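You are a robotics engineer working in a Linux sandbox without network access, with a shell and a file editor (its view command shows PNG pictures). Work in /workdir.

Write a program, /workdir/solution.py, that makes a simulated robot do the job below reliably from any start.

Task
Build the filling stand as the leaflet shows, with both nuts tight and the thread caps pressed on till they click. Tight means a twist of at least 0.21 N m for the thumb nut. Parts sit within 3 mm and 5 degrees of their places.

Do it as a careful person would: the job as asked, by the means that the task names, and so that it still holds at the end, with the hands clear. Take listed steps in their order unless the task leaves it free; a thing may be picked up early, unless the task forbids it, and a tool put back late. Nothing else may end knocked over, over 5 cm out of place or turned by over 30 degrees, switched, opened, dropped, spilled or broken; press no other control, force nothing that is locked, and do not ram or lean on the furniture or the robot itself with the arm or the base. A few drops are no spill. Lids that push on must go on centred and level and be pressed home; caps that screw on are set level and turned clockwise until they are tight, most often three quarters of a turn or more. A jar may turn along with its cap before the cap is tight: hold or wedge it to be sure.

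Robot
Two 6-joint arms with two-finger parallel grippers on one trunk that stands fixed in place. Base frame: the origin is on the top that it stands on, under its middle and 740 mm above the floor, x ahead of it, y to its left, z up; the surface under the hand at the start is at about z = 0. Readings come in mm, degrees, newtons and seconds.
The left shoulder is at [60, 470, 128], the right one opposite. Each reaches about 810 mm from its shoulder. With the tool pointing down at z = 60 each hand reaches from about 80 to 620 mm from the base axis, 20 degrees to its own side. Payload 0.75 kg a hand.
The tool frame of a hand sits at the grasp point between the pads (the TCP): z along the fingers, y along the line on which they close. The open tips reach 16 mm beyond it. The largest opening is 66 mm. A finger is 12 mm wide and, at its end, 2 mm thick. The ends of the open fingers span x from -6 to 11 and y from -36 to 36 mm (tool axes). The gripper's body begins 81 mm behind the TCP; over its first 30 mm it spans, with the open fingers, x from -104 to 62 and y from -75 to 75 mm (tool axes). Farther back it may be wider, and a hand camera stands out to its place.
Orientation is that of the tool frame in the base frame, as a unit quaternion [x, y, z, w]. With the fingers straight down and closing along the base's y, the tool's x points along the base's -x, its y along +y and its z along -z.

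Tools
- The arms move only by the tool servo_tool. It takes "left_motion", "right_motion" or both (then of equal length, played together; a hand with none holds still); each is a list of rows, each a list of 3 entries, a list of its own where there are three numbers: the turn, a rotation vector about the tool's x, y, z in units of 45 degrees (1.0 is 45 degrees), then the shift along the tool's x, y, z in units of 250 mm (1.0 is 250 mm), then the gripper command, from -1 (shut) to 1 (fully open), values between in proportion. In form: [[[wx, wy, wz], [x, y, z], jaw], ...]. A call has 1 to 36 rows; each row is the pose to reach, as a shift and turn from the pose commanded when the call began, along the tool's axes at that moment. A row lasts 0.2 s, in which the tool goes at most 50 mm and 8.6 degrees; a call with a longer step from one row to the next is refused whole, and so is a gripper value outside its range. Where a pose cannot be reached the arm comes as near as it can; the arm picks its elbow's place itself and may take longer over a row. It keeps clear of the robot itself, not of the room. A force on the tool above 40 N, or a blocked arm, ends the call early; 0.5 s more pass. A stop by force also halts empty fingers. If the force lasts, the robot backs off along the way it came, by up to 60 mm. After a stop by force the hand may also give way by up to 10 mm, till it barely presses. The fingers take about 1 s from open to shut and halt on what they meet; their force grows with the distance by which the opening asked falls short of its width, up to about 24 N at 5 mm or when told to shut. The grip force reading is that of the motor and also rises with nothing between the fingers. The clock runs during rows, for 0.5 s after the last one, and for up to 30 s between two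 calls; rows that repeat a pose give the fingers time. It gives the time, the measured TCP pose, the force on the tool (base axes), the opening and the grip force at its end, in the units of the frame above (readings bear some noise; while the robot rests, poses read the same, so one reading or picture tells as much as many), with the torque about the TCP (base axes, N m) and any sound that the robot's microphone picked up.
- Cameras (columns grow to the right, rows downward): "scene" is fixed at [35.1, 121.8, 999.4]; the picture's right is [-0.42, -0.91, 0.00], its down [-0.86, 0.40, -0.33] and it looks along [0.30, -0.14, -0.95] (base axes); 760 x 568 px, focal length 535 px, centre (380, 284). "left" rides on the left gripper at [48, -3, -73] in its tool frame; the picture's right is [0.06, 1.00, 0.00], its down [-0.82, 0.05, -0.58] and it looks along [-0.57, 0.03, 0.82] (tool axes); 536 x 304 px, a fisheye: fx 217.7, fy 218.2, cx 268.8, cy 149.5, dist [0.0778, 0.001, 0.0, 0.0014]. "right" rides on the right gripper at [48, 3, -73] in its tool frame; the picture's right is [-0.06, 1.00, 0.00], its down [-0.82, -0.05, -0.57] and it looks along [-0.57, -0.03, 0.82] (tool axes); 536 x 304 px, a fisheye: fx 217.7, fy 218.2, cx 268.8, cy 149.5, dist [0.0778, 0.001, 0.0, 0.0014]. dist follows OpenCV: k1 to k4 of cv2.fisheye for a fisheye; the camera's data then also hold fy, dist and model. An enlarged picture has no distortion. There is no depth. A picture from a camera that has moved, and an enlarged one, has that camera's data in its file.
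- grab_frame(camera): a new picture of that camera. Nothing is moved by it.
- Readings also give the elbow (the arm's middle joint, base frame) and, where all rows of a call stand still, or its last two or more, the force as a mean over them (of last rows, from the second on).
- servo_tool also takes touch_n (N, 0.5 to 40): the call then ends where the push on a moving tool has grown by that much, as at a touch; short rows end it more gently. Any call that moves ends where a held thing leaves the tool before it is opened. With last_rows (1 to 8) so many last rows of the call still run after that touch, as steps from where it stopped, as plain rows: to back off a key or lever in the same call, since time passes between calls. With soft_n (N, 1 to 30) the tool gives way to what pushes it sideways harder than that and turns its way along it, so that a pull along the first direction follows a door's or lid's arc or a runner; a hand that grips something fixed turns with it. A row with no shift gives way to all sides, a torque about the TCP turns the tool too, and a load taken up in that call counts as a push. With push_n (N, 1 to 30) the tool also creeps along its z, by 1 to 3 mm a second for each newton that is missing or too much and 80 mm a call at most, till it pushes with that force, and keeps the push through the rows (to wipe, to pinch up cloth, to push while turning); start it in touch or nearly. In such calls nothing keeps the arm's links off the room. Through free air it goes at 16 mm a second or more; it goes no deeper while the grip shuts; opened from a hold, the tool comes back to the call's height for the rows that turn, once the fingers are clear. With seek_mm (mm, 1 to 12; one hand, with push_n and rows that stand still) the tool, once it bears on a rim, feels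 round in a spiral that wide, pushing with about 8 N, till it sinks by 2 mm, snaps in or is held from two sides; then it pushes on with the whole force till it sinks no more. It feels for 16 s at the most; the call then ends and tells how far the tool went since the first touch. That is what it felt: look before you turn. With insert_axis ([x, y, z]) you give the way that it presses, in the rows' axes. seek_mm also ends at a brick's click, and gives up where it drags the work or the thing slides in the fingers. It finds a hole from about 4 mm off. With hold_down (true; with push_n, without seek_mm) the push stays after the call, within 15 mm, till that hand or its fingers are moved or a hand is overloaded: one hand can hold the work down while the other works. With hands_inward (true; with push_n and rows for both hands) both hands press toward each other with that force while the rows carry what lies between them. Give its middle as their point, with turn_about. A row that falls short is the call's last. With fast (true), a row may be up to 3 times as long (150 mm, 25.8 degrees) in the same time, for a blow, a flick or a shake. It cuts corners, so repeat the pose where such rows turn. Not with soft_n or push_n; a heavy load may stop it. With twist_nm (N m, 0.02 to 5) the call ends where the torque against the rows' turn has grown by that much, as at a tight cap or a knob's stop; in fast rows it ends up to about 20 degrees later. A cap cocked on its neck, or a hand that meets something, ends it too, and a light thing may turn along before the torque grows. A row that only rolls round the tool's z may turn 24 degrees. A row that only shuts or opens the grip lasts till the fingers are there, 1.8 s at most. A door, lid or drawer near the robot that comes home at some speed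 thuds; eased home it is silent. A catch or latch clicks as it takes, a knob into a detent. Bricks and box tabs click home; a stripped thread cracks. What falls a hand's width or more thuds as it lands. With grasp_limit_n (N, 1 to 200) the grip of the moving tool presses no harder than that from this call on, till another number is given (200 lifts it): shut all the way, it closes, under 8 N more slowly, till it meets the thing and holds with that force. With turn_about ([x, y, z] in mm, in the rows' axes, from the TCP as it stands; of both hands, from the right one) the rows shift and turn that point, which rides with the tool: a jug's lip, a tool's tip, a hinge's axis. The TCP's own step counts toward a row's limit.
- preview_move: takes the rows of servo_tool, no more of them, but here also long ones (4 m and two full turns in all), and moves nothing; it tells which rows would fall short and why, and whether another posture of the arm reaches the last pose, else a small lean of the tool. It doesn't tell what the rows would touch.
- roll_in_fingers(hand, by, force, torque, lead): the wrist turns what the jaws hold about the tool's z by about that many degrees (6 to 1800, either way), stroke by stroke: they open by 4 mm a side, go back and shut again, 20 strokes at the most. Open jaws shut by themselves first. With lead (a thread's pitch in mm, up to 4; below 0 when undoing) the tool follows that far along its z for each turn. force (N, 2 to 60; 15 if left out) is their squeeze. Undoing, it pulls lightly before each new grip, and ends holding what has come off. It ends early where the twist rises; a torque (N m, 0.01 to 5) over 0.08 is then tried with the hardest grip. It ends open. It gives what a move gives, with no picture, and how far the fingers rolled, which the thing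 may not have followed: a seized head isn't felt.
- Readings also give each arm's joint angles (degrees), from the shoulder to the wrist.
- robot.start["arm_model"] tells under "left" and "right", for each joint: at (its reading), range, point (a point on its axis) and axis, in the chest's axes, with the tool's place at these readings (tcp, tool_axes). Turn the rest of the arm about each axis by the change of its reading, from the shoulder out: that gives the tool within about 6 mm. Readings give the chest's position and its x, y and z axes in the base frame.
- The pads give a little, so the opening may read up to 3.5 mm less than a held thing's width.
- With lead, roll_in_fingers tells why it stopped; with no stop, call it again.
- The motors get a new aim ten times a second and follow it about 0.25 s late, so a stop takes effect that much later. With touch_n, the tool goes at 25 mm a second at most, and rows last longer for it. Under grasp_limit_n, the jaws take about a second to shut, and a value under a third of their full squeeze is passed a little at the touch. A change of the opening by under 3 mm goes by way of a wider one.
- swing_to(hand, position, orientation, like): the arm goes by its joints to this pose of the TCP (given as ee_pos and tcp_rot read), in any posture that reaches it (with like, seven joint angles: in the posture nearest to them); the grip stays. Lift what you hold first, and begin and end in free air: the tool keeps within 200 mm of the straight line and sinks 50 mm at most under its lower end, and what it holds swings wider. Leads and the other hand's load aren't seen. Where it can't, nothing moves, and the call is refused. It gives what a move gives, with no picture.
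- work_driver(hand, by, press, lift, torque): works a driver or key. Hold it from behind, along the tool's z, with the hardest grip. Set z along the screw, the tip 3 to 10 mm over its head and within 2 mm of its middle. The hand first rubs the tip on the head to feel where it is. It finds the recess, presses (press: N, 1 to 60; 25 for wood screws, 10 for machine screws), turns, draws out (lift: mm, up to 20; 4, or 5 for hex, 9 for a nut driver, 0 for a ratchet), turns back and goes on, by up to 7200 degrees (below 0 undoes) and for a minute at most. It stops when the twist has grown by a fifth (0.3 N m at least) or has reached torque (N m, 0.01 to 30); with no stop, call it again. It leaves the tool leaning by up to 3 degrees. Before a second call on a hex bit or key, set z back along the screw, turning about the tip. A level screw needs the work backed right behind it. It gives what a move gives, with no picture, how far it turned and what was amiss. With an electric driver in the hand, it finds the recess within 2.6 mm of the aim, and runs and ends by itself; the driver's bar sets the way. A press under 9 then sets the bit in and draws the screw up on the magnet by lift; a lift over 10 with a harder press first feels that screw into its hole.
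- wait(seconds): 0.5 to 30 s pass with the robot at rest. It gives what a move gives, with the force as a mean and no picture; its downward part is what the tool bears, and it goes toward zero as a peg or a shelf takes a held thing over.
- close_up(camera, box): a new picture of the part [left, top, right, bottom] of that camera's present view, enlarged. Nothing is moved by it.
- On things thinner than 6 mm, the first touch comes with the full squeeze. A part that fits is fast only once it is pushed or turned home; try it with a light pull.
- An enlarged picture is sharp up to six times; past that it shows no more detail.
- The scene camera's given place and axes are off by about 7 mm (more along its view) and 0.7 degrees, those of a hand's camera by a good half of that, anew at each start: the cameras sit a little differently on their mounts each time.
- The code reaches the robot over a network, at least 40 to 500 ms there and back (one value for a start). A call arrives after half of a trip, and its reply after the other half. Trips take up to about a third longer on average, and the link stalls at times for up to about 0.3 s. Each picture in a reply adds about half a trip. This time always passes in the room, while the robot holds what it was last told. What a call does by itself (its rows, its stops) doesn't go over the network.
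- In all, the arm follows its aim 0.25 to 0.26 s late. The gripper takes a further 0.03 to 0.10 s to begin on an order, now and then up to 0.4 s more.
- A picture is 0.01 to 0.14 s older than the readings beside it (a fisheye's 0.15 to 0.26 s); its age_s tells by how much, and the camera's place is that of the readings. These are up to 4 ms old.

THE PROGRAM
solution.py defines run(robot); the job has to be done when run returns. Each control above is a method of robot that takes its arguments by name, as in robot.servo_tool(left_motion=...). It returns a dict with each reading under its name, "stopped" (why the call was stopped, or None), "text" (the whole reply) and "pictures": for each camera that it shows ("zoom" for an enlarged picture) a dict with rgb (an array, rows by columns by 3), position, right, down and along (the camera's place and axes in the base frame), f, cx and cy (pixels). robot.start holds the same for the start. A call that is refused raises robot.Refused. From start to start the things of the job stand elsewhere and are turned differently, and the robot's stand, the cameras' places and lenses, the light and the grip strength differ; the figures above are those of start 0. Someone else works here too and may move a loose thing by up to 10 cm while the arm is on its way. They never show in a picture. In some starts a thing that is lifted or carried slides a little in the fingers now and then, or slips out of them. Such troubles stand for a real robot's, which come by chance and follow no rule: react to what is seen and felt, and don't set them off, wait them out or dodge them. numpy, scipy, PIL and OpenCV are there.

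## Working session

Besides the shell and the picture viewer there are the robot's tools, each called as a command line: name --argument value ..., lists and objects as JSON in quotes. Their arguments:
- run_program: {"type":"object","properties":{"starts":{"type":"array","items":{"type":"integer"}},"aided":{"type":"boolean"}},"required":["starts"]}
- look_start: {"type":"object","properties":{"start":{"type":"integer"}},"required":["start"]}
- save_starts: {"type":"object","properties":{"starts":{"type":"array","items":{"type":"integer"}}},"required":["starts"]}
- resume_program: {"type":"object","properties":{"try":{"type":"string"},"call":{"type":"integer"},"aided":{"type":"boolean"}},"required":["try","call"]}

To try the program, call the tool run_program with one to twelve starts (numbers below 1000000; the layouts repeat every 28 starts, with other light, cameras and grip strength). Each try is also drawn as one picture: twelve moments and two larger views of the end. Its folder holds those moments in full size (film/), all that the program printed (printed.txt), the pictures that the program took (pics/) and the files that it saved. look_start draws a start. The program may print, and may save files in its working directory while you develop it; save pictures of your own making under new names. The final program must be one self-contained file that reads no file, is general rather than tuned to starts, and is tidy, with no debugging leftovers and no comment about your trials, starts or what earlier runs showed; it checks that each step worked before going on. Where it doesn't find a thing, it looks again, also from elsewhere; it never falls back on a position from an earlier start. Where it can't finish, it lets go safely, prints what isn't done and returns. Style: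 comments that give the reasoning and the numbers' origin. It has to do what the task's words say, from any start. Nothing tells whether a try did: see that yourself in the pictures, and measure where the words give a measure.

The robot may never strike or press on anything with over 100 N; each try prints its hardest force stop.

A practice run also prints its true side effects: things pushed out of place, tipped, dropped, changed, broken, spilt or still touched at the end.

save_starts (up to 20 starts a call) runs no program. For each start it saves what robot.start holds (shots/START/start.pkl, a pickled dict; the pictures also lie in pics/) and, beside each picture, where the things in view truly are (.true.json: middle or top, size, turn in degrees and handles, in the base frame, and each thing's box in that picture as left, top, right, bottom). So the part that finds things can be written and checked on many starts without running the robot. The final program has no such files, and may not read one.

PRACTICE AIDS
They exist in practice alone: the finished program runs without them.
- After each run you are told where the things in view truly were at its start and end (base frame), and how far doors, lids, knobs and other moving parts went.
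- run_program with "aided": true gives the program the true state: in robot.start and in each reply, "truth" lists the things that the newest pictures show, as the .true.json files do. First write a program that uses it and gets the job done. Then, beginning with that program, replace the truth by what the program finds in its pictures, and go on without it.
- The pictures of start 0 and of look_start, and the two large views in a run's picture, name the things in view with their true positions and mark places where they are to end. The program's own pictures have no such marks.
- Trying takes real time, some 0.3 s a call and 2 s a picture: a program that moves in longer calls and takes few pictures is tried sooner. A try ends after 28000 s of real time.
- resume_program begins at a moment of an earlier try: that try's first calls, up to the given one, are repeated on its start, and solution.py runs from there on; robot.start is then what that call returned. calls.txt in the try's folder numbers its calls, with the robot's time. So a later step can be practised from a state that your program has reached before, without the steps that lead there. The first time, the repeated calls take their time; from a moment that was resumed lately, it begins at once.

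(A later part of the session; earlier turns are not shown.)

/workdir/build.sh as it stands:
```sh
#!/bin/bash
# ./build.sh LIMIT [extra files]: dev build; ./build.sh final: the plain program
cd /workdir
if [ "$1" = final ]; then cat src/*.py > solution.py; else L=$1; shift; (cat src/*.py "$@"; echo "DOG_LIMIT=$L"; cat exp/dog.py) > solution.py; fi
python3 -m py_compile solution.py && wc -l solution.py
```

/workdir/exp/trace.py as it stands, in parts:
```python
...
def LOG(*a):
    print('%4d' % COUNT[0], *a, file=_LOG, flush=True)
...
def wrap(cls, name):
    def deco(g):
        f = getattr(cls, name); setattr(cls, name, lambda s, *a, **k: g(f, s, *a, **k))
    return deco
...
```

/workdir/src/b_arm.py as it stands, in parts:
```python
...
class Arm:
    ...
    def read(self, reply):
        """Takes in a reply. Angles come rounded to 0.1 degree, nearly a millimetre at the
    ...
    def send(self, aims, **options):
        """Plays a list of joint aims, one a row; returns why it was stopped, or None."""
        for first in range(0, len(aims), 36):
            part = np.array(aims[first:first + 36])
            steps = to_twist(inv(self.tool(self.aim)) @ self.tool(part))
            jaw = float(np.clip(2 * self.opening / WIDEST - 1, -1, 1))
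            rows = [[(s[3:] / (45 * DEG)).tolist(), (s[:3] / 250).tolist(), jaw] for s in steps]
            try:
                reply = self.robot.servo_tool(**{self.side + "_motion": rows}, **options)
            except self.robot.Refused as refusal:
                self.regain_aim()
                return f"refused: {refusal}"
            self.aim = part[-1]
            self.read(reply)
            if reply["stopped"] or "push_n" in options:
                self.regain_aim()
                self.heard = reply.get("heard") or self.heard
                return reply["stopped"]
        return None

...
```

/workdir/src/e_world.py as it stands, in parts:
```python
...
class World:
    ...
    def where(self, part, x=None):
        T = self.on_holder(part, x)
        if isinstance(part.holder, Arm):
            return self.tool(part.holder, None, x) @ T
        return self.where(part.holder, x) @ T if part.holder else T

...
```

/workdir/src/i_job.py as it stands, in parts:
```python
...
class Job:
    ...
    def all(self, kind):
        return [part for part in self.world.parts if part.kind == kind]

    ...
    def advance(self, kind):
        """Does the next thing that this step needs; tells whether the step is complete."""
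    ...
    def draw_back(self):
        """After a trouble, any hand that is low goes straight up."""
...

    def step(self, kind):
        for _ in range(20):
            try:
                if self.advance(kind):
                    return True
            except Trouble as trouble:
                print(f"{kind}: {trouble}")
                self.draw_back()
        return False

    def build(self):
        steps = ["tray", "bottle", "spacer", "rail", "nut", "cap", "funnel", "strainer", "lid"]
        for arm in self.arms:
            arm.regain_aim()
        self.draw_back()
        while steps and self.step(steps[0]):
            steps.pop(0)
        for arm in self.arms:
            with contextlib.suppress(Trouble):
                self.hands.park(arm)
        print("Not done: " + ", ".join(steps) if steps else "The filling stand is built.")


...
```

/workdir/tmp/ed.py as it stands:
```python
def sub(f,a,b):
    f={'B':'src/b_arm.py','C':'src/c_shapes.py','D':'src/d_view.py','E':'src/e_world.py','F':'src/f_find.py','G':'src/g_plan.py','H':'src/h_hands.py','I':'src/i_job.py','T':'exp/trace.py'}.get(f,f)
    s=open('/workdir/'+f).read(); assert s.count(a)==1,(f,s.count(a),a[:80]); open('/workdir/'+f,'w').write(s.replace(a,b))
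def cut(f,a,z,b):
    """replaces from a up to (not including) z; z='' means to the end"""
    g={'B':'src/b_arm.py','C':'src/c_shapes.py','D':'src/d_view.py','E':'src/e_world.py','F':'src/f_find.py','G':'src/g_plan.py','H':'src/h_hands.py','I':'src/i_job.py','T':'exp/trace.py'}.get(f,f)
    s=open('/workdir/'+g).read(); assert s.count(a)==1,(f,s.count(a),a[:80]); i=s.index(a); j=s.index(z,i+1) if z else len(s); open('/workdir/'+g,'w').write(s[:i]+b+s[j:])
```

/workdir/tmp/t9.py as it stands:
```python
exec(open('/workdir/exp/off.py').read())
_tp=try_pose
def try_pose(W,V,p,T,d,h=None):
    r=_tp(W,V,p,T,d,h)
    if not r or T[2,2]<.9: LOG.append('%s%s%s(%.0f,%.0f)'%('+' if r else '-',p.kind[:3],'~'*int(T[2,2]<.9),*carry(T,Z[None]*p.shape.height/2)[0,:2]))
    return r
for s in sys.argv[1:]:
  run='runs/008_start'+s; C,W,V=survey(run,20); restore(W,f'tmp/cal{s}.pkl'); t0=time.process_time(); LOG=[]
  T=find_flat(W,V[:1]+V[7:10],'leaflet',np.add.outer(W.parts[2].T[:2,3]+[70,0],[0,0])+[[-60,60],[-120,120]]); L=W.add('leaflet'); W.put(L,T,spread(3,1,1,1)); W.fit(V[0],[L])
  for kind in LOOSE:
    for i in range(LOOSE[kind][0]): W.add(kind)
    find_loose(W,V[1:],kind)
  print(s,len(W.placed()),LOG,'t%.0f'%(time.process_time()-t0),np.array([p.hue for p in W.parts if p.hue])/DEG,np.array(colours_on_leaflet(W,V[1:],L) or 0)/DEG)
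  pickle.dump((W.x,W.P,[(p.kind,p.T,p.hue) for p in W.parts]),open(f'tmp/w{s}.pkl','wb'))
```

```bash
cd /workdir; ls runs/012_start0/states runs/012_start1/states; cat tmp/t13.py; cat tmp/ed.py
```

```text
runs/012_start0/states:
0003_tray.pkl
0040_tray.pkl
0063_bottle.pkl
0063_tray.pkl
0081_bottle.pkl
0100_bottle.pkl
0127_bottle.pkl
0127_spacer.pkl
0154_spacer.pkl
0182_rail.pkl
0182_spacer.pkl
0204_nut.pkl
0204_rail.pkl
0221_nut.pkl
0285_nut.pkl
0322_nut.pkl
0356_nut.pkl
0390_nut.pkl
0427_nut.pkl
0461_nut.pkl
0495_nut.pkl
0532_nut.pkl
0566_nut.pkl
0600_nut.pkl
0637_nut.pkl
0673_nut.pkl
0707_nut.pkl
0743_nut.pkl
0779_nut.pkl
0813_nut.pkl
0849_nut.pkl
0885_nut.pkl

runs/012_start1/states:
0003_tray.pkl
0040_tray.pkl
0070_bottle.pkl
0070_tray.pkl
0090_bottle.pkl
0110_bottle.pkl
0131_bottle.pkl
0131_spacer.pkl
0159_spacer.pkl
0179_rail.pkl
0179_spacer.pkl
0206_nut.pkl
0206_rail.pkl
0236_nut.pkl
0393_nut.pkl
0431_nut.pkl
0498_nut.pkl
0533_nut.pkl
0546_nut.pkl
0558_nut.pkl
0605_nut.pkl
0624_nut.pkl
0799_nut.pkl
0802_nut.pkl
exec(open('/workdir/exp/off.py').read())
for s in sys.argv[1:]:
  C,W,V=survey('runs/008_start'+s,20); restore(W,f'tmp/w{s}.pkl'); W.clutter=Clutter(W,V)
  for a in W.arms: a.q=W.posture(a,pose([230,530*a.out,330],pointing_down(10*DEG*a.out)))
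  of=lambda k:[p for p in W.parts if p.kind==k]; base,tray,rail=W.parts[:3]
  byhue=lambda k:[sorted(of(k),key=lambda p:p.hue)[i] for i in(1,2,0)]
  steps=[[Seat(base,pose(PLATE*Z),[tray])],[Seat(tray,pose([x,0,4]),of('bottle')) for x in POCKETS],[Seat(base,pose([x,0,SHOULDER]),of('spacer')) for x in POSTS],[Seat(base,pose((SHOULDER+50)*Z),[rail])]]
  steps+=[[Seat(base,pose([x,0,z]),of(k)) for x in POSTS] for k,z in(('nut',199),('cap',211.5))]
  steps+=[[Seat(rail,pose([x,0,-23]),[b]) for b,x in zip(byhue('funnel'),POCKETS)],[Seat(f,pose(58*Z),of('strainer')) for f in of('funnel')],[Seat(f,pose(71.5*Z),[b]) for b,f in zip(byhue('lid'),byhue('funnel'))]]
  o=[]; t0=time.process_time()
  for seats in steps:
   for n in range(8):
    op=[x for x in seats if occupant(W,x) not in x.takers]
    if not op: break
    try: plan=choose(W,op)
    except Trouble as e: o.append('FAIL '+op[0].takers[0].kind); break
    part,seat=plan.part,plan.seat; h=HANDLING[part.kind]; a=plan.arm; q0=a.q; g=h.grips[plan.grip]
    tag='%s%s %s%.0f/%.0f'%(part.kind[:3],'' if seat.holder and part in seat.takers else '*',a.side[0],plan.cost,between(-g[:3,2],Z)/DEG)
    try:
        a.opening=a.width=open_for(h.widths[plan.grip])
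        a.q=route(W,a,W.posture(a,raised(W.where(part)@h.spins[plan.pick_spin]@g,HOVER)))[-1]
        W.put(part,inv(g),STANDING,a); a.load=part; a.opening=0; a.width=h.widths[plan.grip]
        r=route(W,a,W.posture(a,raised(seat_pose(W,seat)@h.spins[plan.place_spin]@g,h.clear+14)))
    except Trouble as e: tag+=' NOWAY'
    if plan.cost>float(os.environ.get("C",4.5)) or 'NO' in tag: o.append(tag)
    a.q=q0; a.load=None
    W.put(part,seat.T,STANDING,seat.holder); part.seated=seat.holder is not None
    if part.kind=='nut':
        arm,gr=plan_strokes(W,part); o.append('[%s %d/%.0f]'%(arm.side[0],len(gr)*10,between(-gr[0][:3,2],Z)/DEG)); part.T=pose(seat.T[:3,3]-7.5*Z)
  print(s,', '.join(o),'cpu %.0f'%(time.process_time()-t0),flush=True)
def sub(f,a,b):
    f={'B':'src/b_arm.py','C':'src/c_shapes.py','D':'src/d_view.py','E':'src/e_world.py','F':'src/f_find.py','G':'src/g_plan.py','H':'src/h_hands.py','I':'src/i_job.py','T':'exp/trace.py'}.get(f,f)
    s=open('/workdir/'+f).read(); assert s.count(a)==1,(f,s.count(a),a[:80]); open('/workdir/'+f,'w').write(s.replace(a,b))
def cut(f,a,z,b):
    """replaces from a up to (not including) z; z='' means to the end"""
    g={'B':'src/b_arm.py','C':'src/c_shapes.py','D':'src/d_view.py','E':'src/e_world.py','F':'src/f_find.py','G':'src/g_plan.py','H':'src/h_hands.py','I':'src/i_job.py','T':'exp/trace.py'}.get(f,f)
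    s=open('/workdir/'+g).read(); assert s.count(a)==1,(f,s.count(a),a[:80]); i=s.index(a); j=s.index(z,i+1) if z else len(s); open('/workdir/'+g,'w').write(s[:i]+b+s[j:])
```

```bash
cd /workdir; export OMP_NUM_THREADS=1; sed -i 's/\[\[-60,60\],\[-120,120\]\])/[[-60,60],[-120,120]],24)/' tmp/t9.py; sed -i "s|arm,gr=plan_strokes(W,part); o.append('\[%s %d/%.0f\]'%(arm.side\[0\],len(gr)\*10,between(-gr\[0\]\[:3,2\],Z)/DEG))|arm,le,f0,f1=plan_strokes(W,part); o.append('[%s %.0f/%.0f]'%(arm.side[0],(f1-f0)/DEG,le/DEG))|" tmp/t13.py; (timeout 280 python3 tmp/t9.py 0 1 2 3 4 6 > tmp/o1.txt 2>&1 &  timeout 280 python3 tmp/t9.py 7 8 11 12 15 18 > tmp/o2.txt 2>&1; wait); cat tmp/o1.txt tmp/o2.txt;  (timeout 280 python3 tmp/t13.py 0 1 2 3 4 6 > tmp/o1.txt 2>&1 &  timeout 280 python3 tmp/t13.py 7 8 11 12 15 18 > tmp/o2.txt 2>&1; wait); cat tmp/o1.txt tmp/o2.txt
```

```text
0 22 [] t19 [ 51.26  30.73 136.11  28.75  53.52 138.18] [ 52.53 136.45  31.76]
1 22 [] t20 [ 32.1  136.41  50.62  31.6  136.66  60.71] [ 53.75 137.28  31.08]
2 22 [] t19 [ 29.18 137.6   54.46  24.14  57.98 136.82] [ 52.04 136.99  30.64]
3 22 [] t17 [ 30.76 135.17  49.76  31.64  54.72 135.22] [ 51.93 136.17  31.9 ]
4 22 [] t20 [ 52.16  30.08 135.88 136.14  54.33  32.93] [ 51.4  135.64  32.51]
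6 22 ['-fun~(554,62)', '+fun~(515,53)'] t23 [ 50.77  27.53 135.77  55.32 136.67  34.28] [ 53.83 136.91  31.77]
7 22 [] t21 [138.83  28.68  47.97  26.16  53.89 137.12] [ 52.45 136.39  31.92]
8 22 ['-fun~(550,121)', '-fun~(545,109)', '+fun~(505,109)'] t24 [ 29.23  52.79 136.7   31.85  55.62 136.86] [ 54.1  137.6   30.93]
11 22 [] t21 [ 30.21  53.05 135.93  55.14  30.85 136.28] [ 54.12 137.14  31.44]
12 22 [] t19 [ 46.77 136.47  26.63  27.81  51.98 135.66] [ 51.67 135.9   32.28]
15 22 ['+fun~(515,83)', '+bot~(256,-295)'] t35 [ 47.14  30.46 135.45  52.78  30.93 135.51] [ 51.79 136.2   31.65]
18 22 [] t20 [ 52.68 136.87  33.28 136.47  55.27  30.8 ] [ 52.98 136.99  31.34]
0 rai r15/5, [l 290/0], [r 290/0], lid l5/40 cpu 20
1 rai r12/5, [r 290/0], [r 290/0], fun l9/60, fun r6/40 cpu 17
2 rai r9/10, [l 290/0], [r 290/0], lid l5/40 cpu 17
3 rai r8/5, [l 290/1], [r 290/0], lid r9/50 cpu 19
4 rai r7/10, [l 290/0], [r 290/0] cpu 15
6 rai r15/0, [r 290/0], [r 290/0], fun l16/70, lid l7/50 cpu 22
7 rai r11/10, [r 290/2], [r 290/0] cpu 19
8 rai r8/5, [l 290/1], [r 290/0], fun l17/70, str r7/20 cpu 21
11 rai r11/10, [l 290/0], [r 290/0], lid l5/40, lid r9/50 cpu 15
12 rai r7/5, [l 290/1], [r 290/0], fun l9/60 cpu 19
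15 bot* r14/90, rai r17/5, [l 290/0], [r 290/0], fun l17/80, fun r6/50, lid l7/50 cpu 23
18 rai r9/0, [l 290/2], [r 290/0], fun l10/60, lid r5/40 cpu 15
```

```bash
cd /workdir; export OMP_NUM_THREADS=1; python3 - <<'E'
exec(open('/workdir/tmp/ed.py').read())
sub('B','''        for first in range(0, len(aims), 36):
''','''        if not np.isfinite(aims).all():
            return "out of reach"
        for first in range(0, len(aims), 36):
''')
cut('I','    def step(self, kind):','    def build(self):','''    def step(self, kind):
        """Works at a step until it is complete. If the same trouble comes twice running, the model
        may be wrong, so the table is surveyed again; after four times it is given up."""
        troubles = []
        for _ in range(24):
            try:
                if self.advance(kind):
                    return True
            except Trouble as trouble:
                print(f"{kind}: {trouble}")
                troubles.append(str(trouble))
                self.draw_back()
                if troubles[-4:] == troubles[-1:] * 4:
                    break
                self.base.sure &= troubles[-2:] != troubles[-1:] * 2
        return False

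''')
open('exp/trace.py','a').write('''_NT = [0]
@wrap(Hands, 'tighten')
def _(f, s, nut, home):
    LOG('TIGHTEN', s.world.where(nut)[:3, 3].round())
    try:
        f(s, nut, home); LOG('TIGHT')
    except Trouble as e:
        _NT[0] += 1
        if _NT[0] >= 2: nut.fast = True; LOG('pretend fast'); print('PRETEND')
        raise
''')
E
./build.sh 3000 exp/trace.py
```

```text
1886 solution.py
```

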